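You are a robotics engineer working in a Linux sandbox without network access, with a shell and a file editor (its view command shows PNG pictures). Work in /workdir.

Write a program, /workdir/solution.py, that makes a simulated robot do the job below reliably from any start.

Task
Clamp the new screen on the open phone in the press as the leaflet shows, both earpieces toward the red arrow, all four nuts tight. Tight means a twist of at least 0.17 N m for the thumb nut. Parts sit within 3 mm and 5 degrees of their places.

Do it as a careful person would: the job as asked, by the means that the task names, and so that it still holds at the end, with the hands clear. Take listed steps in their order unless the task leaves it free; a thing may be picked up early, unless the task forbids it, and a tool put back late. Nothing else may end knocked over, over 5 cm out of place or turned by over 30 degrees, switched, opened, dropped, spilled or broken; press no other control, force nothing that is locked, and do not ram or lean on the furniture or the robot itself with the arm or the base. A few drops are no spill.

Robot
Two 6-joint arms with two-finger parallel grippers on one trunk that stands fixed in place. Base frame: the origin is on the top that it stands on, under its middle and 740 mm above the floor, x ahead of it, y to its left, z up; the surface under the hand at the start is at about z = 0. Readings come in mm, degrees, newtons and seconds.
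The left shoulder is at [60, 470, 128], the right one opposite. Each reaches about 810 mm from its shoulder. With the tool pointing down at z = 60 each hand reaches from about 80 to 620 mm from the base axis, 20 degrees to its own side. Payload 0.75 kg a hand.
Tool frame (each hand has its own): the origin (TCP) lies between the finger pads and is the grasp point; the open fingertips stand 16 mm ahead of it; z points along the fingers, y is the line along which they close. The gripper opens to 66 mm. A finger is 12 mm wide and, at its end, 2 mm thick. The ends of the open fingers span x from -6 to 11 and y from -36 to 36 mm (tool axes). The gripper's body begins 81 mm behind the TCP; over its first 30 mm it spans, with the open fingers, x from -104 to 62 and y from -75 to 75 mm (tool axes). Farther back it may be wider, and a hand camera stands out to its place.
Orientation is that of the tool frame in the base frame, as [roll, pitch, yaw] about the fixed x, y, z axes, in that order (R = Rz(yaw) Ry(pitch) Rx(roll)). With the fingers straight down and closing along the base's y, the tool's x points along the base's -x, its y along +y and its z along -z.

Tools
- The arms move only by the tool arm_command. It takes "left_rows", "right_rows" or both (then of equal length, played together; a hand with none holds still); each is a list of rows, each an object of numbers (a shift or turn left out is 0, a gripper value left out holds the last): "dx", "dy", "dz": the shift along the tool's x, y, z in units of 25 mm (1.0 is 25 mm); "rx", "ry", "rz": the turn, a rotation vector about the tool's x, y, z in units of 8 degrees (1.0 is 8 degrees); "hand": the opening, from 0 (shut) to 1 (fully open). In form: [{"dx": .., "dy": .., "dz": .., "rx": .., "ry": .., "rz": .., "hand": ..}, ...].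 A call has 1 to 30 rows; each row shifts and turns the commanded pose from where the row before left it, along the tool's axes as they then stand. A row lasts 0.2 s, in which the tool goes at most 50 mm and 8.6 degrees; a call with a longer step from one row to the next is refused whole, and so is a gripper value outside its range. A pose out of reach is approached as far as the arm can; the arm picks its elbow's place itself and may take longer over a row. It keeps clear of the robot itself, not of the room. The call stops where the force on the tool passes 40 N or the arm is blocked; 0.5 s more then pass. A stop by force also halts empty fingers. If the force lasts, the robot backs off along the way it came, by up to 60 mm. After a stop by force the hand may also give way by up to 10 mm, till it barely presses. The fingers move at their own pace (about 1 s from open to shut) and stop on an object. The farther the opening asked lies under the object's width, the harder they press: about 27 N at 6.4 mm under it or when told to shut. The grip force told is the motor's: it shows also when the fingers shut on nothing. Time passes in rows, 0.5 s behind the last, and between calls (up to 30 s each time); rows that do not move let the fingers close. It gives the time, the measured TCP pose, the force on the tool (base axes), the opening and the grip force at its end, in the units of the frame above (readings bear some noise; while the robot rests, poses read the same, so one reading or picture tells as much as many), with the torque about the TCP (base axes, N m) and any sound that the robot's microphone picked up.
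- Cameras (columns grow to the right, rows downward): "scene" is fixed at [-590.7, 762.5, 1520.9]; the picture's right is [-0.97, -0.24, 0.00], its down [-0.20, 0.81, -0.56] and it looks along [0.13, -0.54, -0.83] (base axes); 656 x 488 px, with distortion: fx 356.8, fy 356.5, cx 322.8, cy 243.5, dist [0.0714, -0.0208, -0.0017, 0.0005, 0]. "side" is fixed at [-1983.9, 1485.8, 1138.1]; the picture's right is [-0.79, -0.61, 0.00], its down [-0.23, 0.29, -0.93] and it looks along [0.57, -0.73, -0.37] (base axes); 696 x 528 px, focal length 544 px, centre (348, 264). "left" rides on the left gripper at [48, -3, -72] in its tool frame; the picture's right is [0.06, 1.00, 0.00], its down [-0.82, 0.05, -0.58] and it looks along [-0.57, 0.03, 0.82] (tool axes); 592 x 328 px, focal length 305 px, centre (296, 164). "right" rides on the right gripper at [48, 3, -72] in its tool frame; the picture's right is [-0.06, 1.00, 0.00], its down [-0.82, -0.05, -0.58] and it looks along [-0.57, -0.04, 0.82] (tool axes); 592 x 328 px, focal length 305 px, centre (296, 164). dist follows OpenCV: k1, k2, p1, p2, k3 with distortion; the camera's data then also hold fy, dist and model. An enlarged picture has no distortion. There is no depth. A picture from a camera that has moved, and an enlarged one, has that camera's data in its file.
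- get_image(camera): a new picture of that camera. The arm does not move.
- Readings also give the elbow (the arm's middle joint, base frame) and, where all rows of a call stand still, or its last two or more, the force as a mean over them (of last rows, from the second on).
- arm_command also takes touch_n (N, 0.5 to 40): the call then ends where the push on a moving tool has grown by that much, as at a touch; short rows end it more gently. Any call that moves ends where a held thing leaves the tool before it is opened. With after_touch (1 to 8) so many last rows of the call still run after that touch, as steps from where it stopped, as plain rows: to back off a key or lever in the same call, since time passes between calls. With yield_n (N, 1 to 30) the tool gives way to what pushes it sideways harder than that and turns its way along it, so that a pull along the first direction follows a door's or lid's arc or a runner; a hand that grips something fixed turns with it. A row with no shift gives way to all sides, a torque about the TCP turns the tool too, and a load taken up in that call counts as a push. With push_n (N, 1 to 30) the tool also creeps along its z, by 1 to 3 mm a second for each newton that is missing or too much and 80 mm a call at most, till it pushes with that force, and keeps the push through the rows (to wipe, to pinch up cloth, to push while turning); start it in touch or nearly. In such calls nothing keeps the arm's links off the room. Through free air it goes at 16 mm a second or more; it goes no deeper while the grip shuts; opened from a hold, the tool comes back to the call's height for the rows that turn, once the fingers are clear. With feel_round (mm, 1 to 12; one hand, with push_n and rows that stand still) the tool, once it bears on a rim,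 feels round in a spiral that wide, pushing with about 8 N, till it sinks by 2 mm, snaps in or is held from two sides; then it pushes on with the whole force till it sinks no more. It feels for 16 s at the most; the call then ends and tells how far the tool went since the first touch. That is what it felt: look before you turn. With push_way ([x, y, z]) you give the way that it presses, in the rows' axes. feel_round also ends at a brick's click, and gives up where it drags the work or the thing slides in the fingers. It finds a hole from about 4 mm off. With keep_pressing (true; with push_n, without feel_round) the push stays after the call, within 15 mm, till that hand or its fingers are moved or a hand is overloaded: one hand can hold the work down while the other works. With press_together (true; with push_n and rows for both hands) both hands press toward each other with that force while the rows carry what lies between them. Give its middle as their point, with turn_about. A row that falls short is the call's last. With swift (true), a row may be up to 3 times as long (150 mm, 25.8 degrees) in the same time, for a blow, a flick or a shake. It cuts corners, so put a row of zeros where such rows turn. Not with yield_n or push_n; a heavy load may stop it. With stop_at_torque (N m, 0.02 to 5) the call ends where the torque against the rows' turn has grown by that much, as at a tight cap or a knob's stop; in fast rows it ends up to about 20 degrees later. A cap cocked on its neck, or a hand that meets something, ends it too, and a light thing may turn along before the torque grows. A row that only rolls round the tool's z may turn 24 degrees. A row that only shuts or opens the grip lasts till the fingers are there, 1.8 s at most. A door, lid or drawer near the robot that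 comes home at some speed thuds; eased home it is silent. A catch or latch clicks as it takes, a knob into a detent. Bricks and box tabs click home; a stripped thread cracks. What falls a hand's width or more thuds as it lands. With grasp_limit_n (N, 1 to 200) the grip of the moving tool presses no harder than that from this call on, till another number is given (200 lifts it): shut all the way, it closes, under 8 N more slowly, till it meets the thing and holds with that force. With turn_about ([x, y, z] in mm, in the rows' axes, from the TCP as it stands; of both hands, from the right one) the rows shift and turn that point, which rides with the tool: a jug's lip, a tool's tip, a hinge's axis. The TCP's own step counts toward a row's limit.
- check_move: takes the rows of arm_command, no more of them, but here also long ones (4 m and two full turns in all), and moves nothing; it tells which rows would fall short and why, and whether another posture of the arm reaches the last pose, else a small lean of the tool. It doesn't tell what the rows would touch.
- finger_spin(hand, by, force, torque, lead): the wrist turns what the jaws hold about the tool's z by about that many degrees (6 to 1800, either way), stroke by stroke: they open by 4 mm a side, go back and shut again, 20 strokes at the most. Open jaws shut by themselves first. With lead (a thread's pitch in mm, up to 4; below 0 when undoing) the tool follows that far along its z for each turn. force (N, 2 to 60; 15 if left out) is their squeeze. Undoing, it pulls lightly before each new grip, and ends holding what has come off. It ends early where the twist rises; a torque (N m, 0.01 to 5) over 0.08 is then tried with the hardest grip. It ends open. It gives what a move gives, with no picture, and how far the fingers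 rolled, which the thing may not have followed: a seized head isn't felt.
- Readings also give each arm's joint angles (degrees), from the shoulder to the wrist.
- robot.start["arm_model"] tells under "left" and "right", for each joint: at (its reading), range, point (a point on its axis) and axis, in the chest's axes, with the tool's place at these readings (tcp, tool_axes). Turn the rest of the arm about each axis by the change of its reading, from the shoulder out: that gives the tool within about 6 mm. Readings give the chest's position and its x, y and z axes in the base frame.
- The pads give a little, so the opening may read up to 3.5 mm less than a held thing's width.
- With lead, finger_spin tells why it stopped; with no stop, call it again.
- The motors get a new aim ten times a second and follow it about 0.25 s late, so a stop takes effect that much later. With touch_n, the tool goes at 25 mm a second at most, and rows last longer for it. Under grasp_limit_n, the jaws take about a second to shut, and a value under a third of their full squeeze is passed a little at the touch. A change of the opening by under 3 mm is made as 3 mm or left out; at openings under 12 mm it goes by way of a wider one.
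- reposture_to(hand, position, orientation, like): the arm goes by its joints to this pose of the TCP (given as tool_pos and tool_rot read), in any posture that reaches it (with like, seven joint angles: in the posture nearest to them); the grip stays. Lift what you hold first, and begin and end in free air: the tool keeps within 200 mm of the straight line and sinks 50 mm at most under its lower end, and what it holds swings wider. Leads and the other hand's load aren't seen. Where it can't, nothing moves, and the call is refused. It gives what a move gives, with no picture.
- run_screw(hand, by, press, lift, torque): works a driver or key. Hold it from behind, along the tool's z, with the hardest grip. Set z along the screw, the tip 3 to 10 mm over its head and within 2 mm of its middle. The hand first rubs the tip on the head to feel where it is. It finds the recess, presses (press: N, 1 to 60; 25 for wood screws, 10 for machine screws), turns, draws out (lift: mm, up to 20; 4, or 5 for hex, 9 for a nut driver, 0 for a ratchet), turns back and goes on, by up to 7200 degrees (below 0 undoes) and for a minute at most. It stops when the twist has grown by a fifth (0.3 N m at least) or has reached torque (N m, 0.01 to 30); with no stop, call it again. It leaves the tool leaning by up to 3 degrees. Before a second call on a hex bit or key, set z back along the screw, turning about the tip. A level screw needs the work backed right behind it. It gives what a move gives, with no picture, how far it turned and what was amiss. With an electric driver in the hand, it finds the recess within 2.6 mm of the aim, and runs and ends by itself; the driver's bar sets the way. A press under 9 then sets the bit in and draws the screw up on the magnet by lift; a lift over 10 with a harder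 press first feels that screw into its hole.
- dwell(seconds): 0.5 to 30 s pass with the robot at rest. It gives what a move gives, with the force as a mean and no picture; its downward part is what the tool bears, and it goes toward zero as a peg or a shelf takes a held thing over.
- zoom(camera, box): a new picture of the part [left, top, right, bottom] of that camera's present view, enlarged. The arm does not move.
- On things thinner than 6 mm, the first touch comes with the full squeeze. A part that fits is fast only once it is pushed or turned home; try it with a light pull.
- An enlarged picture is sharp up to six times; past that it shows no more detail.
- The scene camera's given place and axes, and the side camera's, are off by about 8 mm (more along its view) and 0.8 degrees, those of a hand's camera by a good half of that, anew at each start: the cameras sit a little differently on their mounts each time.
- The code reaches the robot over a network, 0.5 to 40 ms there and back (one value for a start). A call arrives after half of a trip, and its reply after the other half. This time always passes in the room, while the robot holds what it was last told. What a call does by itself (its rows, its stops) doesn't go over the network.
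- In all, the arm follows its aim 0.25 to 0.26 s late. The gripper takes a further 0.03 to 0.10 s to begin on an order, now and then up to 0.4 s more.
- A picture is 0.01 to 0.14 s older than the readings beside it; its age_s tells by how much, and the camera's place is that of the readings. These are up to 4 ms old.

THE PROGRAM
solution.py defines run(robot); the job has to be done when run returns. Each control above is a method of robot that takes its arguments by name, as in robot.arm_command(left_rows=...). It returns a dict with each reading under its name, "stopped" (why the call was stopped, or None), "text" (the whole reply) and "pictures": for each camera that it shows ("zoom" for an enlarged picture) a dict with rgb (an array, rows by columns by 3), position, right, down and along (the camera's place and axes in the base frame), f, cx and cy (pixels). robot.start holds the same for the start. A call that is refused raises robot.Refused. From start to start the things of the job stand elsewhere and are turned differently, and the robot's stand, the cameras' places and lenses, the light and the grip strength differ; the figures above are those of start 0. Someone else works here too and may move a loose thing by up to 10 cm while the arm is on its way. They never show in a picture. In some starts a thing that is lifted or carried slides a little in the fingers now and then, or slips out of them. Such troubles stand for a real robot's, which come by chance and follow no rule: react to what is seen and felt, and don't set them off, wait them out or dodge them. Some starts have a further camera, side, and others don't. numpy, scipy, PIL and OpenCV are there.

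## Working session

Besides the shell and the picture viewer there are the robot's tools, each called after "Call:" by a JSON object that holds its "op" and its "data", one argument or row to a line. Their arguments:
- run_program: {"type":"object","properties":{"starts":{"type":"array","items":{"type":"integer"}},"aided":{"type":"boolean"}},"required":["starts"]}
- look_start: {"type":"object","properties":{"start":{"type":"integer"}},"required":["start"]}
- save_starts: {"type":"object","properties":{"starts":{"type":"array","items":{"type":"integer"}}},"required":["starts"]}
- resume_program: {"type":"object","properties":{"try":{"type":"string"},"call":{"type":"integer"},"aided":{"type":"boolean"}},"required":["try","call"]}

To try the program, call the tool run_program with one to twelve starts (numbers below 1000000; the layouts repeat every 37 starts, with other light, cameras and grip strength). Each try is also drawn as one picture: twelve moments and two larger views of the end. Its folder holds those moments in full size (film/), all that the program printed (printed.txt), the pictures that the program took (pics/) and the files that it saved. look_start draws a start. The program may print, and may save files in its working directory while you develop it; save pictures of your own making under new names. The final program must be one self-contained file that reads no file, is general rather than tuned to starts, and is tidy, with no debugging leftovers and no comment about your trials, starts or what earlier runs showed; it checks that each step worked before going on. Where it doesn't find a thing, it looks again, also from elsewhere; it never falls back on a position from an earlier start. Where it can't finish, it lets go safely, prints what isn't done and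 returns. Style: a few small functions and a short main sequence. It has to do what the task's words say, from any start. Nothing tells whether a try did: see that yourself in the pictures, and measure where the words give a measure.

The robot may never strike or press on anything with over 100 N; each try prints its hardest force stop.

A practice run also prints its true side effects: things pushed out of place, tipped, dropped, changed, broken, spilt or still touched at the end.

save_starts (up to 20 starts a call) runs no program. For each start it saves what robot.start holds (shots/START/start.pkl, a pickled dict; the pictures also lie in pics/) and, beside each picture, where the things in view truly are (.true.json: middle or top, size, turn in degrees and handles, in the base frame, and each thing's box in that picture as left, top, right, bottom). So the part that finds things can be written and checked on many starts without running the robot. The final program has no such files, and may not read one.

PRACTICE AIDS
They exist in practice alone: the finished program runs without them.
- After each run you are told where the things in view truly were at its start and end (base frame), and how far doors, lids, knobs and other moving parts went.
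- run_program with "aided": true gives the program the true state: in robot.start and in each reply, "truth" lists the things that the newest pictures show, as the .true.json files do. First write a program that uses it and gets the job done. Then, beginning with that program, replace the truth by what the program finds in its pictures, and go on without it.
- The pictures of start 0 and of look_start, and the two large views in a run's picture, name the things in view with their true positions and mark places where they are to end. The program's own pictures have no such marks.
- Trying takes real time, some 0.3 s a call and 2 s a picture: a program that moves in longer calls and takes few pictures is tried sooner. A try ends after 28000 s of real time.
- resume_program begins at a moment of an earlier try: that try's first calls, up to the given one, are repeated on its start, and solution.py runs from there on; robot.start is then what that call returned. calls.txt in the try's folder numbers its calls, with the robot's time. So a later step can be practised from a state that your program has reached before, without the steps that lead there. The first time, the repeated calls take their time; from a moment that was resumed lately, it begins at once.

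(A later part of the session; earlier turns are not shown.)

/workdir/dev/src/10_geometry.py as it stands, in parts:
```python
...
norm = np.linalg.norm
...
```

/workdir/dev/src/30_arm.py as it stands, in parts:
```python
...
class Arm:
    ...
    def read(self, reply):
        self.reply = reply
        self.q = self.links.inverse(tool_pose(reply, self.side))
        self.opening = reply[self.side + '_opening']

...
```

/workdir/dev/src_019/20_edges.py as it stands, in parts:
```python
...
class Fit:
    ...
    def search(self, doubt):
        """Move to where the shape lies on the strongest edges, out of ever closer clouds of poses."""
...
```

Call:
{"op": "run_program", "data": {
  "starts": [32,33,34,35,36,22,3,4,6,8,10,12],
  "aided": true
}}

```text
start 32: the program ran to its end; ended at 2359 s after 2462 calls; force stops 0; side effects: none; picture: runs/029_start32/film.png
truly, at the start (base frame, mm): press bed middle [404.0, 279.0, 18.0], turned -4.0 degrees; open phone middle [330.0, 164.0, 18.0], turned -90.0 degrees; new screen middle [408.0, 164.0, 15.0], turned -90.0 degrees; press pad middle [486.0, 161.0, 18.0], turned -91.0 degrees; pressure plate middle [114.0, -245.0, 4.0], turned -132.0 degrees; guide pin middle [498.0, -224.0, 26.0], turned 90.0 degrees; guide pin middle [498.0, -262.0, 26.0], turned 90.0 degrees; guide pin middle [498.0, -300.0, 26.0], turned 90.0 degrees; clamp bar middle [273.0, 30.0, 5.0], turned 179.0 degrees; clamp bar middle [380.0, -219.0, 5.0], turned 15.0 degrees; thumb nut middle [358.0, 73.0, 8.0], turned 43.0 degrees; thumb nut middle [302.0, -374.0, 7.0], turned -86.0 degrees; thumb nut middle [356.0, -327.0, 7.0], turned 24.0 degrees; leaflet middle [637.0, -56.0, 133.0], turned -90.0 degrees
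truly, at the end (base frame, mm): press bed middle [369.0, -56.0, 21.0], turned -90.0 degrees; open phone middle [369.0, -57.0, 29.0], turned -90.0 degrees; new screen middle [367.0, -58.0, 34.0], turned -90.0 degrees; press pad middle [368.0, -56.0, 40.0], turned -89.0 degrees; pressure plate middle [368.0, -56.0, 48.0], turned -90.0 degrees; clamp bar middle [368.0, -94.0, 57.0], turned 90.0 degrees; clamp bar middle [368.0, -18.0, 57.0], turned -90.0 degrees; thumb nut middle [401.0, -18.0, 68.0], turned -106.0 degrees; thumb nut middle [401.0, -94.0, 68.0], turned -120.0 degrees

start 33: the program ran to its end; ended at 2456 s after 2437 calls; force stops 0; side effects: none; picture: runs/029_start33/film.png
truly, at the start (base frame, mm): press bed middle [358.0, 324.0, 18.0], turned 0.0 degrees; open phone middle [280.0, 214.0, 18.0], turned -90.0 degrees; new screen middle [358.0, 214.0, 15.0], turned -90.0 degrees; press pad middle [436.0, 214.0, 18.0], turned -90.0 degrees; pressure plate middle [164.0, -73.0, 4.0], turned 74.0 degrees; guide pin middle [448.0, -174.0, 26.0], turned 90.0 degrees; guide pin middle [448.0, -212.0, 26.0], turned 90.0 degrees; guide pin middle [448.0, -250.0, 26.0], turned 90.0 degrees; guide pin middle [448.0, -288.0, 26.0], turned 90.0 degrees; clamp bar middle [539.0, -279.0, 5.0], turned -114.0 degrees; clamp bar middle [398.0, -360.0, 5.0], turned -52.0 degrees; thumb nut middle [323.0, -405.0, 7.0], turned -1.0 degrees; thumb nut middle [237.0, -271.0, 7.0], turned 119.0 degrees; thumb nut middle [288.0, -259.0, 7.0], turned 128.0 degrees; thumb nut middle [436.0, -105.0, 7.0], turned -85.0 degrees; leaflet middle [580.0, -15.0, 133.0], turned -90.0 degrees
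truly, at the end (base frame, mm): press bed middle [318.0, -6.0, 21.0], turned -90.0 degrees; open phone middle [318.0, -7.0, 29.0], turned -90.0 degrees; new screen middle [318.0, -7.0, 34.0], turned -90.0 degrees; press pad middle [318.0, -7.0, 40.0], turned -89.0 degrees; pressure plate middle [318.0, -6.0, 48.0], turned 91.0 degrees; guide pin middle [303.0, 61.0, 28.0], turned 90.0 degrees; guide pin middle [333.0, 61.0, 28.0], turned 32.0 degrees; guide pin middle [333.0, -73.0, 28.0], turned 120.0 degrees; guide pin middle [304.0, -73.0, 28.0], turned 89.0 degrees; clamp bar middle [319.0, -44.0, 57.0], turned -90.0 degrees; clamp bar middle [318.0, 31.0, 57.0], turned 90.0 degrees; thumb nut middle [351.0, 32.0, 69.0], turned -71.0 degrees; thumb nut middle [285.0, 32.0, 68.0], turned -12.0 degrees; thumb nut middle [285.0, -44.0, 68.0], turned -41.0 degrees; thumb nut middle [351.0, -44.0, 68.0], turned 94.0 degrees

start 34: the program ran to its end; ended at 2772 s after 2766 calls; force stops 0; side effects: none; picture: runs/029_start34/film.png
truly, at the start (base frame, mm): press bed middle [258.0, 324.0, 18.0], turned 0.0 degrees; open phone middle [180.0, 214.0, 18.0], turned -90.0 degrees; new screen middle [258.0, 214.0, 15.0], turned -90.0 degrees; press pad middle [336.0, 214.0, 18.0], turned -90.0 degrees; pressure plate middle [130.0, -278.0, 4.0], turned -161.0 degrees; guide pin middle [348.0, -174.0, 26.0], turned 90.0 degrees; guide pin middle [348.0, -212.0, 26.0], turned 90.0 degrees; guide pin middle [348.0, -250.0, 26.0], turned 90.0 degrees; guide pin middle [348.0, -288.0, 26.0], turned 90.0 degrees; clamp bar middle [86.0, -49.0, 5.0], turned -170.0 degrees; clamp bar middle [173.0, -153.0, 5.0], turned -28.0 degrees; leaflet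 middle [487.0, -6.0, 133.0], turned -90.0 degrees
truly, at the end (base frame, mm): press bed middle [218.0, -7.0, 21.0], turned -90.0 degrees; open phone middle [219.0, -7.0, 29.0], turned -90.0 degrees; new screen middle [218.0, -8.0, 35.0], turned -89.0 degrees; press pad middle [217.0, -8.0, 40.0], turned -90.0 degrees; pressure plate middle [218.0, -6.0, 48.0], turned -91.0 degrees; guide pin middle [232.0, 61.0, 28.0], turned -180.0 degrees; guide pin middle [232.0, -73.0, 28.0], turned 135.0 degrees; guide pin middle [203.0, -74.0, 28.0], turned 165.0 degrees; clamp bar middle [217.0, -45.0, 57.0], turned -90.0 degrees; clamp bar middle [218.0, 31.0, 57.0], turned -90.0 degrees; thumb nut middle [185.0, -44.0, 69.0], turned -167.0 degrees; thumb nut middle [251.0, 32.0, 69.0], turned -58.0 degrees; thumb nut middle [185.0, 32.0, 68.0], turned -112.0 degrees; thumb nut middle [251.0, -44.0, 69.0], turned -159.0 degrees

start 35: the program ran to its end; ended at 1442 s after 1367 calls; force stops 8, the hardest at 63 N; side effects: none; picture: runs/029_start35/film.png
truly, at the start (base frame, mm): press bed middle [260.0, 377.0, 18.0], turned -1.0 degrees; open phone middle [180.0, 264.0, 18.0], turned -90.0 degrees; new screen middle [258.0, 264.0, 15.0], turned -90.0 degrees; press pad middle [336.0, 264.0, 18.0], turned -90.0 degrees; pressure plate middle [45.0, -124.0, 4.0], turned -39.0 degrees; guide pin middle [348.0, -124.0, 26.0], turned 90.0 degrees; guide pin middle [348.0, -162.0, 26.0], turned 90.0 degrees; guide pin middle [348.0, -200.0, 26.0], turned 90.0 degrees; guide pin middle [348.0, -238.0, 26.0], turned 90.0 degrees; clamp bar middle [299.0, -343.0, 5.0], turned -149.0 degrees; clamp bar middle [519.0, -210.0, 5.0], turned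 85.0 degrees; thumb nut middle [171.0, -242.0, 7.0], turned -51.0 degrees; thumb nut middle [268.0, -119.0, 7.0], turned -170.0 degrees; thumb nut middle [358.0, -320.0, 7.0], turned -113.0 degrees; thumb nut middle [52.0, -148.0, 15.0], turned 78.0 degrees; leaflet middle [481.0, 93.0, 133.0], turned -90.0 degrees
truly, at the end (base frame, mm): press bed middle [218.0, 43.0, 22.0], turned -90.0 degrees; open phone middle [218.0, 44.0, 30.0], turned -90.0 degrees; new screen middle [218.0, 43.0, 35.0], turned -90.0 degrees; press pad middle [219.0, 43.0, 40.0], turned -90.0 degrees; pressure plate middle [219.0, 44.0, 48.0], turned 90.0 degrees; guide pin middle [233.0, 111.0, 28.0], turned 90.0 degrees; guide pin middle [203.0, 111.0, 28.0], turned 120.0 degrees; clamp bar middle [299.0, -343.0, 5.0], turned -149.0 degrees; clamp bar middle [519.0, -210.0, 5.0], turned 85.0 degrees; thumb nut middle [171.0, -242.0, 7.0], turned -51.0 degrees; thumb nut middle [268.0, -119.0, 7.0], turned -170.0 degrees; thumb nut middle [358.0, -320.0, 7.0], turned -113.0 degrees; thumb nut middle [110.0, -51.0, 7.0], turned 45.0 degrees; leaflet middle [481.0, 93.0, 133.0], turned -90.0 degrees
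Not done: clamp bar, thumb nut, tightening the nuts, as the right arm was stopped on its way.

start 36: the program ran to its end; ended at 1483 s after 1292 calls; force stops 8, the hardest at 53 N; side effects: none; picture: runs/029_start36/film.png
truly, at the start (base frame, mm): press bed middle [208.0, 274.0, 18.0], turned 0.0 degrees; open phone middle [130.0, 164.0, 18.0], turned -90.0 degrees; new screen middle [208.0, 164.0, 15.0], turned -90.0 degrees; press pad middle [286.0, 164.0, 18.0], turned -90.0 degrees; pressure plate middle [-93.0, -138.0, 4.0], turned 130.0 degrees; guide pin middle [298.0, -224.0, 26.0], turned 90.0 degrees; guide pin middle [298.0, -262.0, 26.0], turned 90.0 degrees; guide pin middle [298.0, -300.0, 26.0], turned 90.0 degrees; guide pin middle [298.0, -338.0, 26.0], turned 90.0 degrees; clamp bar middle [240.0, -8.0, 5.0], turned -2.0 degrees; clamp bar middle [446.0, -346.0, 5.0], turned -113.0 degrees; thumb nut middle [97.0, -330.0, 7.0], turned 6.0 degrees; thumb nut middle [191.0, -222.0, 7.0], turned -55.0 degrees; thumb nut middle [55.0, -173.0, 7.0], turned -103.0 degrees; leaflet middle [437.0, -56.0, 133.0], turned -90.0 degrees
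truly, at the end (base frame, mm): press bed middle [168.0, -56.0, 22.0], turned 90.0 degrees; open phone middle [168.0, -56.0, 30.0], turned -90.0 degrees; new screen middle [169.0, -57.0, 35.0], turned -90.0 degrees; press pad middle [168.0, -57.0, 40.0], turned -90.0 degrees; pressure plate middle [169.0, -55.0, 48.0], turned 90.0 degrees; clamp bar middle [240.0, -8.0, 5.0], turned -2.0 degrees; clamp bar middle [446.0, -346.0, 5.0], turned -113.0 degrees; thumb nut middle [97.0, -330.0, 7.0], turned 6.0 degrees; thumb nut middle [191.0, -222.0, 7.0], turned -55.0 degrees; thumb nut middle [55.0, -173.0, 7.0], turned -103.0 degrees; leaflet middle [437.0, -56.0, 133.0], turned -90.0 degrees
Not done: clamp bar, thumb nut, tightening the nuts, as the right arm was stopped on its way.

start 22: the program ran to its end; ended at 2854 s after 2917 calls; force stops 0; side effects: none; picture: runs/029_start22/film.png
truly, at the start (base frame, mm): press bed middle [237.0, 379.0, 17.0], turned -4.0 degrees; open phone middle [130.0, 264.0, 18.0], turned -90.0 degrees; new screen middle [208.0, 264.0, 15.0], turned -90.0 degrees; press pad middle [288.0, 265.0, 18.0], turned -92.0 degrees; pressure plate middle [-34.0, -146.0, 4.0], turned 68.0 degrees; clamp bar middle [121.0, -262.0, 5.0], turned -86.0 degrees; clamp bar middle [330.0, -313.0, 5.0], turned 112.0 degrees; thumb nut middle [-53.0, -133.0, 15.0], turned -175.0 degrees; thumb nut middle [175.0, -183.0, 7.0], turned 69.0 degrees; thumb nut middle [60.0, -133.0, 7.0], turned -56.0 degrees; leaflet middle [431.0, 58.0, 133.0], turned -90.0 degrees
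truly, at the end (base frame, mm): press bed middle [168.0, 43.0, 22.0], turned -90.0 degrees; open phone middle [168.0, 42.0, 29.0], turned -90.0 degrees; new screen middle [168.0, 42.0, 35.0], turned -90.0 degrees; press pad middle [168.0, 42.0, 40.0], turned -90.0 degrees; pressure plate middle [167.0, 44.0, 48.0], turned -90.0 degrees; guide pin middle [181.0, -24.0, 28.0], turned 135.0 degrees; guide pin middle [154.0, -24.0, 28.0], turned 165.0 degrees; clamp bar middle [167.0, 5.0, 57.0], turned -90.0 degrees; clamp bar middle [168.0, 81.0, 57.0], turned 90.0 degrees; thumb nut middle [201.0, 6.0, 69.0], turned 149.0 degrees; thumb nut middle [201.0, 82.0, 69.0], turned -25.0 degrees; thumb nut middle [135.0, 82.0, 69.0], turned -148.0 degrees; thumb nut middle [135.0, 6.0, 69.0], turned -120.0 degrees; leaflet middle [431.0, 58.0, 133.0], turned -90.0 degrees

start 3: the program ran to its end; ended at 2662 s after 2710 calls; force stops 0; side effects: none; picture: runs/029_start3/film.png
truly, at the start (base frame, mm): press bed middle [408.0, 374.0, 18.0], turned 0.0 degrees; open phone middle [330.0, 264.0, 18.0], turned -90.0 degrees; new screen middle [408.0, 264.0, 15.0], turned -90.0 degrees; press pad middle [486.0, 264.0, 18.0], turned -90.0 degrees; pressure plate middle [185.0, 43.0, 4.0], turned -106.0 degrees; guide pin middle [498.0, -124.0, 26.0], turned 90.0 degrees; guide pin middle [498.0, -162.0, 26.0], turned 90.0 degrees; guide pin middle [498.0, -200.0, 26.0], turned 90.0 degrees; guide pin middle [498.0, -238.0, 26.0], turned 90.0 degrees; clamp bar middle [242.0, -295.0, 5.0], turned -175.0 degrees; clamp bar middle [445.0, -34.0, 5.0], turned 5.0 degrees; thumb nut middle [323.0, -220.0, 7.0], turned 130.0 degrees; thumb nut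 middle [428.0, -286.0, 7.0], turned 32.0 degrees; thumb nut middle [480.0, -332.0, 7.0], turned -125.0 degrees; thumb nut middle [194.0, 54.0, 15.0], turned 166.0 degrees; leaflet middle [633.0, 66.0, 133.0], turned -90.0 degrees
truly, at the end (base frame, mm): press bed middle [368.0, 44.0, 21.0], turned -90.0 degrees; open phone middle [368.0, 44.0, 29.0], turned -90.0 degrees; new screen middle [368.0, 43.0, 35.0], turned -89.0 degrees; press pad middle [368.0, 43.0, 40.0], turned -90.0 degrees; pressure plate middle [368.0, 44.0, 48.0], turned -90.0 degrees; guide pin middle [353.0, 111.0, 28.0], turned 91.0 degrees; guide pin middle [383.0, 111.0, 28.0], turned 150.0 degrees; guide pin middle [354.0, -23.0, 28.0], turned 90.0 degrees; guide pin middle [383.0, -23.0, 28.0], turned 90.0 degrees; clamp bar middle [369.0, 82.0, 57.0], turned -90.0 degrees; clamp bar middle [369.0, 6.0, 57.0], turned -90.0 degrees; thumb nut middle [335.0, 6.0, 68.0], turned -89.0 degrees; thumb nut middle [335.0, 82.0, 69.0], turned -16.0 degrees; thumb nut middle [401.0, 6.0, 69.0], turned -132.0 degrees; thumb nut middle [401.0, 82.0, 69.0], turned 149.0 degrees

start 4: the program ran to its end; ended at 2578 s after 2618 calls; force stops 0; side effects: none; picture: runs/029_start4/film.png
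truly, at the start (base frame, mm): press bed middle [308.0, 374.0, 18.0], turned 0.0 degrees; open phone middle [230.0, 264.0, 18.0], turned -90.0 degrees; new screen middle [308.0, 264.0, 15.0], turned -90.0 degrees; press pad middle [386.0, 264.0, 18.0], turned -90.0 degrees; pressure plate middle [219.0, -127.0, 4.0], turned -85.0 degrees; guide pin middle [398.0, -124.0, 26.0], turned 90.0 degrees; guide pin middle [398.0, -162.0, 26.0], turned 90.0 degrees; guide pin middle [398.0, -200.0, 26.0], turned 90.0 degrees; guide pin middle [398.0, -238.0, 26.0], turned 90.0 degrees; clamp bar middle [167.0, -313.0, 5.0], turned -7.0 degrees; clamp bar middle [447.0, -311.0, 5.0], turned -46.0 degrees; thumb nut middle [103.0, -91.0, 7.0], turned 25.0 degrees; thumb nut middle [344.0, 70.0, 7.0], turned -26.0 degrees; thumb nut middle [130.0, -207.0, 7.0], turned -160.0 degrees; thumb nut middle [302.0, -322.0, 7.0], turned 173.0 degrees; leaflet middle [531.0, 56.0, 133.0], turned -89.0 degrees
truly, at the end (base frame, mm): open phone middle [268.0, 44.0, 29.0], turned -90.0 degrees; new screen middle [269.0, 43.0, 34.0], turned -90.0 degrees; press pad middle [267.0, 44.0, 40.0], turned -90.0 degrees; pressure plate middle [268.0, 45.0, 48.0], turned -91.0 degrees; guide pin middle [283.0, -23.0, 28.0], turned 120.0 degrees; guide pin middle [254.0, -23.0, 28.0], turned 150.0 degrees; clamp bar middle [268.0, 6.0, 57.0], turned -90.0 degrees; clamp bar middle [267.0, 82.0, 57.0], turned 89.0 degrees; thumb nut middle [301.0, 6.0, 69.0], turned -77.0 degrees; thumb nut middle [235.0, 6.0, 68.0], turned -61.0 degrees; thumb nut middle [235.0, 82.0, 68.0], turned 90.0 degrees

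start 6: the program ran to its end; ended at 2964 s after 2979 calls; force stops 0; side effects: none; picture: runs/029_start6/film.png
truly, at the start (base frame, mm): press bed middle [258.0, 274.0, 18.0], turned 0.0 degrees; open phone middle [180.0, 164.0, 18.0], turned -90.0 degrees; new screen middle [258.0, 164.0, 15.0], turned -90.0 degrees; press pad middle [336.0, 164.0, 18.0], turned -90.0 degrees; pressure plate middle [185.0, -240.0, 4.0], turned 118.0 degrees; guide pin middle [348.0, -224.0, 26.0], turned 90.0 degrees; guide pin middle [348.0, -262.0, 26.0], turned 90.0 degrees; guide pin middle [348.0, -300.0, 26.0], turned 90.0 degrees; guide pin middle [348.0, -338.0, 26.0], turned 90.0 degrees; clamp bar middle [333.0, -37.0, 5.0], turned -42.0 degrees; clamp bar middle [182.0, -368.0, 5.0], turned 103.0 degrees; thumb nut middle [327.0, -440.0, 7.0], turned 105.0 degrees; thumb nut middle [98.0, -189.0, 7.0], turned -138.0 degrees; thumb nut middle [278.0, -399.0, 7.0], turned 71.0 degrees; thumb nut middle [363.0, -45.0, 7.0], turned -170.0 degrees; leaflet middle [487.0, -56.0, 133.0], turned -90.0 degrees
truly, at the end (base frame, mm): press bed middle [219.0, -56.0, 21.0], turned -90.0 degrees; open phone middle [218.0, -56.0, 29.0], turned -89.0 degrees; new screen middle [218.0, -57.0, 34.0], turned -89.0 degrees; press pad middle [218.0, -57.0, 40.0], turned -90.0 degrees; pressure plate middle [218.0, -56.0, 48.0], turned 90.0 degrees; guide pin middle [204.0, 11.0, 28.0], turned 150.0 degrees; guide pin middle [233.0, 11.0, 28.0], turned 180.0 degrees; guide pin middle [232.0, -123.0, 28.0], turned 120.0 degrees; guide pin middle [203.0, -124.0, 28.0], turned 150.0 degrees; clamp bar middle [218.0, -95.0, 57.0], turned -90.0 degrees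; clamp bar middle [219.0, -18.0, 57.0], turned 90.0 degrees; thumb nut middle [251.0, -94.0, 68.0], turned -27.0 degrees; thumb nut middle [185.0, -94.0, 69.0], turned 91.0 degrees; thumb nut middle [251.0, -18.0, 68.0], turned -58.0 degrees; thumb nut middle [185.0, -18.0, 69.0], turned 92.0 degrees

start 8: the program ran to its end; ended at 2286 s after 2384 calls; force stops 0; side effects: none; picture: runs/029_start8/film.png
truly, at the start (base frame, mm): press bed middle [405.0, 273.0, 18.0], turned 1.0 degrees; open phone middle [330.0, 164.0, 18.0], turned -90.0 degrees; new screen middle [408.0, 164.0, 15.0], turned -90.0 degrees; press pad middle [486.0, 164.0, 18.0], turned -90.0 degrees; pressure plate middle [366.0, -257.0, 4.0], turned -108.0 degrees; guide pin middle [498.0, -224.0, 26.0], turned 90.0 degrees; guide pin middle [498.0, -262.0, 26.0], turned 90.0 degrees; clamp bar middle [177.0, -176.0, 5.0], turned 119.0 degrees; clamp bar middle [301.0, -504.0, 5.0], turned -48.0 degrees; thumb nut middle [496.0, -35.0, 7.0], turned -104.0 degrees; thumb nut middle [291.0, -4.0, 7.0], turned 51.0 degrees; leaflet middle [637.0, -56.0, 133.0], turned -90.0 degrees
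truly, at the end (base frame, mm): press bed middle [369.0, -56.0, 21.0], turned 90.0 degrees; open phone middle [368.0, -56.0, 29.0], turned -90.0 degrees; new screen middle [368.0, -57.0, 34.0], turned -90.0 degrees; press pad middle [368.0, -57.0, 40.0], turned -90.0 degrees; pressure plate middle [369.0, -54.0, 48.0], turned -90.0 degrees; guide pin middle [383.0, -123.0, 28.0], turned 121.0 degrees; guide pin middle [354.0, -123.0, 28.0], turned 90.0 degrees; clamp bar middle [368.0, -94.0, 57.0], turned 90.0 degrees; clamp bar middle [369.0, -19.0, 57.0], turned -90.0 degrees; thumb nut middle [335.0, -94.0, 68.0], turned -71.0 degrees; thumb nut middle [401.0, -18.0, 69.0], turned 177.0 degrees; thumb nut middle [401.0, -94.0, 69.0], turned -19.0 degrees; thumb nut middle [335.0, -18.0, 69.0], turned -119.0 degrees

start 10: the program ran to its end; ended at 2633 s after 2644 calls; force stops 0; side effects: none; picture: runs/029_start10/film.png
truly, at the start (base frame, mm): press bed middle [312.0, 283.0, 18.0], turned 0.0 degrees; open phone middle [230.0, 164.0, 18.0], turned -90.0 degrees; new screen middle [308.0, 167.0, 15.0], turned -92.0 degrees; press pad middle [386.0, 164.0, 18.0], turned -90.0 degrees; pressure plate middle [198.0, -352.0, 4.0], turned -3.0 degrees; guide pin middle [398.0, -224.0, 26.0], turned 90.0 degrees; guide pin middle [398.0, -262.0, 26.0], turned 90.0 degrees; guide pin middle [398.0, -300.0, 26.0], turned 90.0 degrees; guide pin middle [398.0, -338.0, 26.0], turned 90.0 degrees; clamp bar middle [141.0, -76.0, 5.0], turned 50.0 degrees; clamp bar middle [474.0, -455.0, 5.0], turned -150.0 degrees; thumb nut middle [173.0, -255.0, 7.0], turned 138.0 degrees; thumb nut middle [296.0, -182.0, 7.0], turned -162.0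 degrees; thumb nut middle [226.0, -337.0, 15.0], turned 167.0 degrees; thumb nut middle [307.0, -420.0, 7.0], turned 50.0 degrees; leaflet middle [537.0, -56.0, 133.0], turned -90.0 degrees
truly, at the end (base frame, mm): press bed middle [268.0, -56.0, 21.0], turned -90.0 degrees; open phone middle [268.0, -55.0, 29.0], turned -90.0 degrees; new screen middle [268.0, -55.0, 35.0], turned -90.0 degrees; press pad middle [268.0, -57.0, 40.0], turned -90.0 degrees; pressure plate middle [268.0, -56.0, 48.0], turned 90.0 degrees; guide pin middle [254.0, 11.0, 28.0], turned 150.0 degrees; guide pin middle [283.0, 11.0, 28.0], turned -180.0 degrees; guide pin middle [283.0, -123.0, 28.0], turned 120.0 degrees; guide pin middle [254.0, -123.0, 28.0], turned 90.0 degrees; clamp bar middle [268.0, -95.0, 57.0], turned -90.0 degrees; clamp bar middle [269.0, -18.0, 57.0], turned -90.0 degrees; thumb nut middle [301.0, -94.0, 69.0], turned 92.0 degrees; thumb nut middle [235.0, -18.0, 69.0], turned 140.0 degrees; thumb nut middle [235.0, -94.0, 69.0], turned 100.0 degrees; thumb nut middle [301.0, -18.0, 69.0], turned 39.0 degrees

start 12: the program ran to its end; ended at 2650 s after 2729 calls; force stops 0; side effects: none; picture: runs/029_start12/film.png
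truly, at the start (base frame, mm): press bed middle [253.0, 327.0, 18.0], turned -6.0 degrees; open phone middle [181.0, 212.0, 18.0], turned -90.0 degrees; new screen middle [258.0, 214.0, 15.0], turned -90.0 degrees; press pad middle [336.0, 214.0, 18.0], turned -90.0 degrees; pressure plate middle [53.0, -124.0, 4.0], turned -134.0 degrees; guide pin middle [348.0, -174.0, 26.0], turned 90.0 degrees; guide pin middle [348.0, -212.0, 26.0], turned 90.0 degrees; guide pin middle [348.0, -250.0, 26.0], turned 90.0 degrees; guide pin middle [348.0, -288.0, 26.0], turned 90.0 degrees; clamp bar middle [306.0, 7.0, 5.0], turned 0.0 degrees; clamp bar middle [499.0, -307.0, 5.0], turned -165.0 degrees; thumb nut middle [262.0, -169.0, 7.0], turned 114.0 degrees; thumb nut middle [352.0, -112.0, 7.0], turned -114.0 degrees; leaflet middle [487.0, -6.0, 133.0], turned -90.0 degrees
truly, at the end (base frame, mm): press bed middle [218.0, -7.0, 21.0], turned -90.0 degrees; open phone middle [218.0, -7.0, 29.0], turned -90.0 degrees; new screen middle [219.0, -8.0, 35.0], turned -90.0 degrees; press pad middle [218.0, -7.0, 40.0], turned -89.0 degrees; pressure plate middle [217.0, -6.0, 48.0], turned -90.0 degrees; guide pin middle [204.0, 61.0, 28.0], turned 90.0 degrees; guide pin middle [233.0, 61.0, 28.0], turned -180.0 degrees; guide pin middle [232.0, -73.0, 28.0], turned 135.0 degrees; guide pin middle [203.0, -73.0, 28.0], turned 165.0 degrees; clamp bar middle [217.0, -44.0, 57.0], turned -91.0 degrees; clamp bar middle [217.0, 31.0, 57.0], turned -90.0 degrees; thumb nut middle [185.0, -44.0, 69.0], turned 128.0 degrees; thumb nut middle [185.0, 32.0, 69.0], turned 130.0 degrees; thumb nut middle [251.0, -44.0, 69.0], turned 25.0 degrees; thumb nut middle [251.0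, 32.0, 69.0], turned 0.0 degrees
```

```bash
cd /workdir/runs; for s in 35 36; do echo "=== $s"; grep -vE "^(FORCE|TEXT)" 029_start$s/out.txt | grep -A40 "DONE pressure" | grep -v candid | cut -c1-210 | head -14; grep -E "^(STOP|TROUBLE|SHORT)" 029_start$s/out.txt | sed 's/the force on the tool passed its limit at//' | cut -c1-170 | head -8; done
```

```text
=== 35
DONE pressure plate 854.9
PICK clamp bar right 854.9
   rooms [16.11] 1
  refit clamp bar [-1.1  0.2  0.1  0.3  0.1 -0.1] z 10.4 lean 0 0.98 0.98 130
  sits clamp bar [-300.4  216.2  -52.2    0.3    0.1   -4.6]
  grip [ -1.   0.   8.   0.  -0. 180.] 29.6 [30. 41. 67. -1. 71. 33.] [72. 33. 72. -0. 75. 71.]
STOP stopped in row 1 (right hand): the force on the tool passed its limit at 45 N (the reading [ 483.4  -203.84  125.39] [32. 31. 65.  0. 84. 34.] 863.3
TROUBLE the right arm was stopped on its way 864.0
STOCK [(' bar', 298, -343, 4, 0), (' nut', 171, -242, 8, 0), (' nut', 268, -119, 7, 0), (' nut', 357, -321, 6, 0), (' nut', 110, -50, 7, 0), (' bar', 517, -211, 5, 0)] missing []
PICK clamp bar right 907.4
STOP stopped in row 9 (right hand): the force on the tool passed its limit at 40 N (the reading [ 484.71 -215.55  118.08] [31. 29. 69. -0. 82. 31.] 943.7
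TROUBLE the right arm was stopped on its way 944.4
STOP stopped in row 4 (left hand): the held thing left the tool; the commanded pose is now the  [181.93 261.24 117.72] [-59. -19. 131.  -2.  68.  31.] 526.5
TROUBLE the phone slipped out of the fingers 526.5
STOP stopped in row 1 (right hand):  45 N (the reading [ 483.4  -203.84  125.39] [32. 31. 65.  0. 84. 34.] 863.3
TROUBLE the right arm was stopped on its way 864.0
STOP stopped in row 9 (right hand):  40 N (the reading [ 484.71 -215.55  118.08] [31. 29. 69. -0. 82. 31.] 943.7
TROUBLE the right arm was stopped on its way 944.4
STOP stopped in row 1 (right hand):  63 N (the reading [ 482.81 -201.94  125.49] [32. 31. 65.  0. 85. 36.] 1026.1
TROUBLE the right arm was stopped on its way 1026.8
=== 36
DONE pressure plate 799.0
PICK clamp bar right 799.0
   rooms [4.69] 4
  refit clamp bar [-1.   0.2 -1.7 -1.  -0.3 -0.1] z 9.1 lean 1 0.98 0.98 130
  sits clamp bar [-277.   252.4  -53.5   -1.2    0.1  -23.4]
  grip [-10.   0.  10. -50.   0. 173.] 29.6 [10. 36. 82. 15. 86. 31.] [61. 23. 95. 26. 78. 54.]
   rooms [2.1] 4
STOP stopped in row 6 (right hand): the force on the tool passed its limit at 44 N (the reading [ 438.95 -349.24  123.83] [11. 18. 88. 15. 85. 68.] 820.2
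TROUBLE the right arm was stopped on its way 820.9
STOCK [(' bar', 438, -349, 5, 1), (' bar', 235, -10, 4, 0), (' nut', 185, -224, 8, 0), (' nut', 142, -315, 8, 0), (' nut', 90, -331, 8, 0), (' nut', 47, -174, 6, 0)] missing []
PICK clamp bar right 864.1
   rooms [12.27] 4
  refit clamp bar [-0.8  0.5 -1.  -0.1 -0.6 -0. ] z 9.3 lean 1 0.97 0.97 128
  sits clamp bar [-276.9  252.4  -53.3   -1.3   -0.3  -23.4]
TROUBLE the fingers do not hold the pressure plate 560.0
STOP stopped in row 6 (right hand):  44 N (the reading [ 438.95 -349.24  123.83] [11. 18. 88. 15. 85. 68.] 820.2
TROUBLE the right arm was stopped on its way 820.9
STOP stopped in row 6 (right hand):  53 N (the reading [ 438.19 -348.06  122.54] [11. 19. 88. 15. 85. 68.] 913.0
TROUBLE the right arm was stopped on its way 913.8
STOP stopped in row 6 (right hand):  50 N (the reading [ 438.11 -349.4   123.68] [11. 18. 88. 15. 85. 68.] 1006.2
TROUBLE the right arm was stopped on its way 1007.0
STOP stopped in row 6 (right hand):  47 N (the reading [ 438.32 -349.15  125.23] [11. 19. 87. 15. 86. 69.] 1099.1
```

```bash
cd /workdir/dev; cat > h6.py <<'EOF'
import re,sys,numpy as np
for s in sys.argv[2:]:
    L=open(f'/workdir/runs/{sys.argv[1]}_start{s}/out.txt').read().split('\n');K=[];out=[];last={};on=False
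    for l in L:
        if l.startswith('TQ'): tq=l
        if l.startswith('CLAMPED'): on=True;out.append('end '+' '.join('%s%d'%(k,v) for k,v in sorted(last.items())))
        if l.startswith('LOADS'): out.append(l.replace('0.','.'))
        if l.startswith('AGAIN'): out.append('\n     '+l)
        if l.startswith('TOTAL') and 'unknown' not in l and l.split()[1] in('tight','back'):
            p=np.array([float(v) for v in re.search(r'\[([-\d.]+), ([-\d.]+),',l).groups()])
            if l.split()[1]=='tight' and not any(np.linalg.norm(p-k)<10 for k in K):K.append(p)
            i='ABCD'[[np.linalg.norm(p-k)<10 for k in K].index(True)];t=int(l.split()[2]);last[i]=t
            if on: out.append('%s%d'%(i,t)+('['+' '.join(x.split(':')[1].replace('0.','') for x in tq.split('op')[0].split()[1:][-7:])+']' if l.split()[1]=='tight' else ''))
    print('==',s,*out)
EOF
python3 h6.py 029 32 33 34 22 3 4 6 8 10 12
```

```text
== 32 end A2291 B2322 C2265 D2292 LOADS [.09 .41 .1  .36] 
     AGAIN 150 A2144 A2235[03 07 04 05 12 07 06] A2291[04 11 13 12 19 42 44] 
     AGAIN 500 C1764 C2201[06 06 05 07 04 05 04] C2289[04 06 08 08 17 18 26] C2326[41 44 42 44 46 44 42] LOADS [.29 .23 .35 .2 ]
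== 33 end A2268 B2329 C2294 D2306 LOADS [.07 .47 .11 .37] 
     AGAIN 500 A1771 A2210[08 11 08 07 07 07 10] A2298[22 26 29 32 36 39 35] A2321[43 48 44 47 46 50 54] 
     AGAIN 150 C2147 C2238[03 04 04 06 07 06 09] C2294[13 13 22 22 31 33 56] LOADS [.36 .17 .23 .26]
== 34 end A2233 B2314 C2548 D2176 LOADS [.32 .37 .1  .35] 
     AGAIN 900 C1653 C2491[05 05 09 01 09 05 06] C2576[10 13 16 16 24 24 26] C2631[44 44 46 49 47 48 52] 
     AGAIN 300 A1935 A2171[09 11 13 18 20 24 28] A2207[34 38 40 38 42 44 57] LOADS [.36 .26 .27 .16]
== 22 end A2247 B2323 C2200 D2181 LOADS [.23 .32 .16 .32] 
     AGAIN 900 C1297 C2136[02 -02 01 01 -02 07 -03] C2223[14 17 17 30 31 30 40] C2250[30 35 35 37 46 37 51] 
     AGAIN 300 A1962 A2197[13 15 25 26 31 27 30] A2230[45 44 42 38 47 49 52] LOADS [.29 .23 .18 .09]
== 3 end A2264 B2274 C2235 D2229 LOADS [.12 .27 .09 .22] 
     AGAIN 150 C2087 C2177[04 04 08 06 06 09 08] C2235[07 03 06 10 45 48 49] 
     AGAIN 500 A1767 A2208[05 04 05 07 08 07 06] A2295[10 12 15 15 20 24 27] A2358[39 23 44 40 48 39 40] A2360[33 48 49 47 48] LOADS [.49 .1  .23 .16]
== 4 end A2310 B2271 C2267 D2266 LOADS [.3  .08 .18 .16] 
     AGAIN 900 B1376 B2215[03 09 07 08 06 00 06] B2300[22 19 24 25 30 32 33] B2319[33 36 39 36 57] 
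     AGAIN 300 D1970 D2209[05 01 05 07 06 14 09] D2293[33 43 46 40 46 47 49] D2295[44 55] LOADS [.12 .38 .1  .38]
== 6 end A2289 B2249 C2274 D2325 LOADS [.23 .17 .06 .4 ] 
     AGAIN 500 
     AGAIN 150 B2099 B2189[06 03 07 06 06 09 01] B2249[09 32 35 30 29 20 14] B2249[38 29 37] LOADS [.31 .09 .38 .31]
== 8 end A2306 B2280 C2262 D2269 LOADS [.19 .19 .14 .22] 
     AGAIN 150 C2115 C2205[04 09 08 03 10 01 05] C2262[07 13 09 19 25 45 61] 
     AGAIN 500 A1810 A2249[16 06 -01 05 09 12 14] A2330[34 40 46 46 40 48 45] A2332[50 52] LOADS [.37 .13 .19 .22]
== 10 end A2285 B2314 C2263 D2295 LOADS [.14 .44 .08 .36] 
     AGAIN 900 C1370 C2208[06 07 08 05 06 03 09] C2295[10 08 09 13 18 23 18] C2338[43 35 24 15 36 40 62] 
     AGAIN 300 A1988 A2229[17 20 23 22 21 28 24] A2268[33 35 47 47 45 49 51] LOADS [.36 .1  .26 .08]
== 12 end A2238 B2257 C2215 D2166 LOADS [.14 .3  .11 .32] 
     AGAIN 500 C1721 C2159[07 06 09 05 -01 02 05] C2247[11 20 18 25 33 30 32] C2285[41 43 39 49 50 50 52] 
     AGAIN 150 A2029 A2118[09 03 02 05 05 12 14] A2180[36 48 42 46 42 46 47] LOADS [.34 .14 .32 .15]
```

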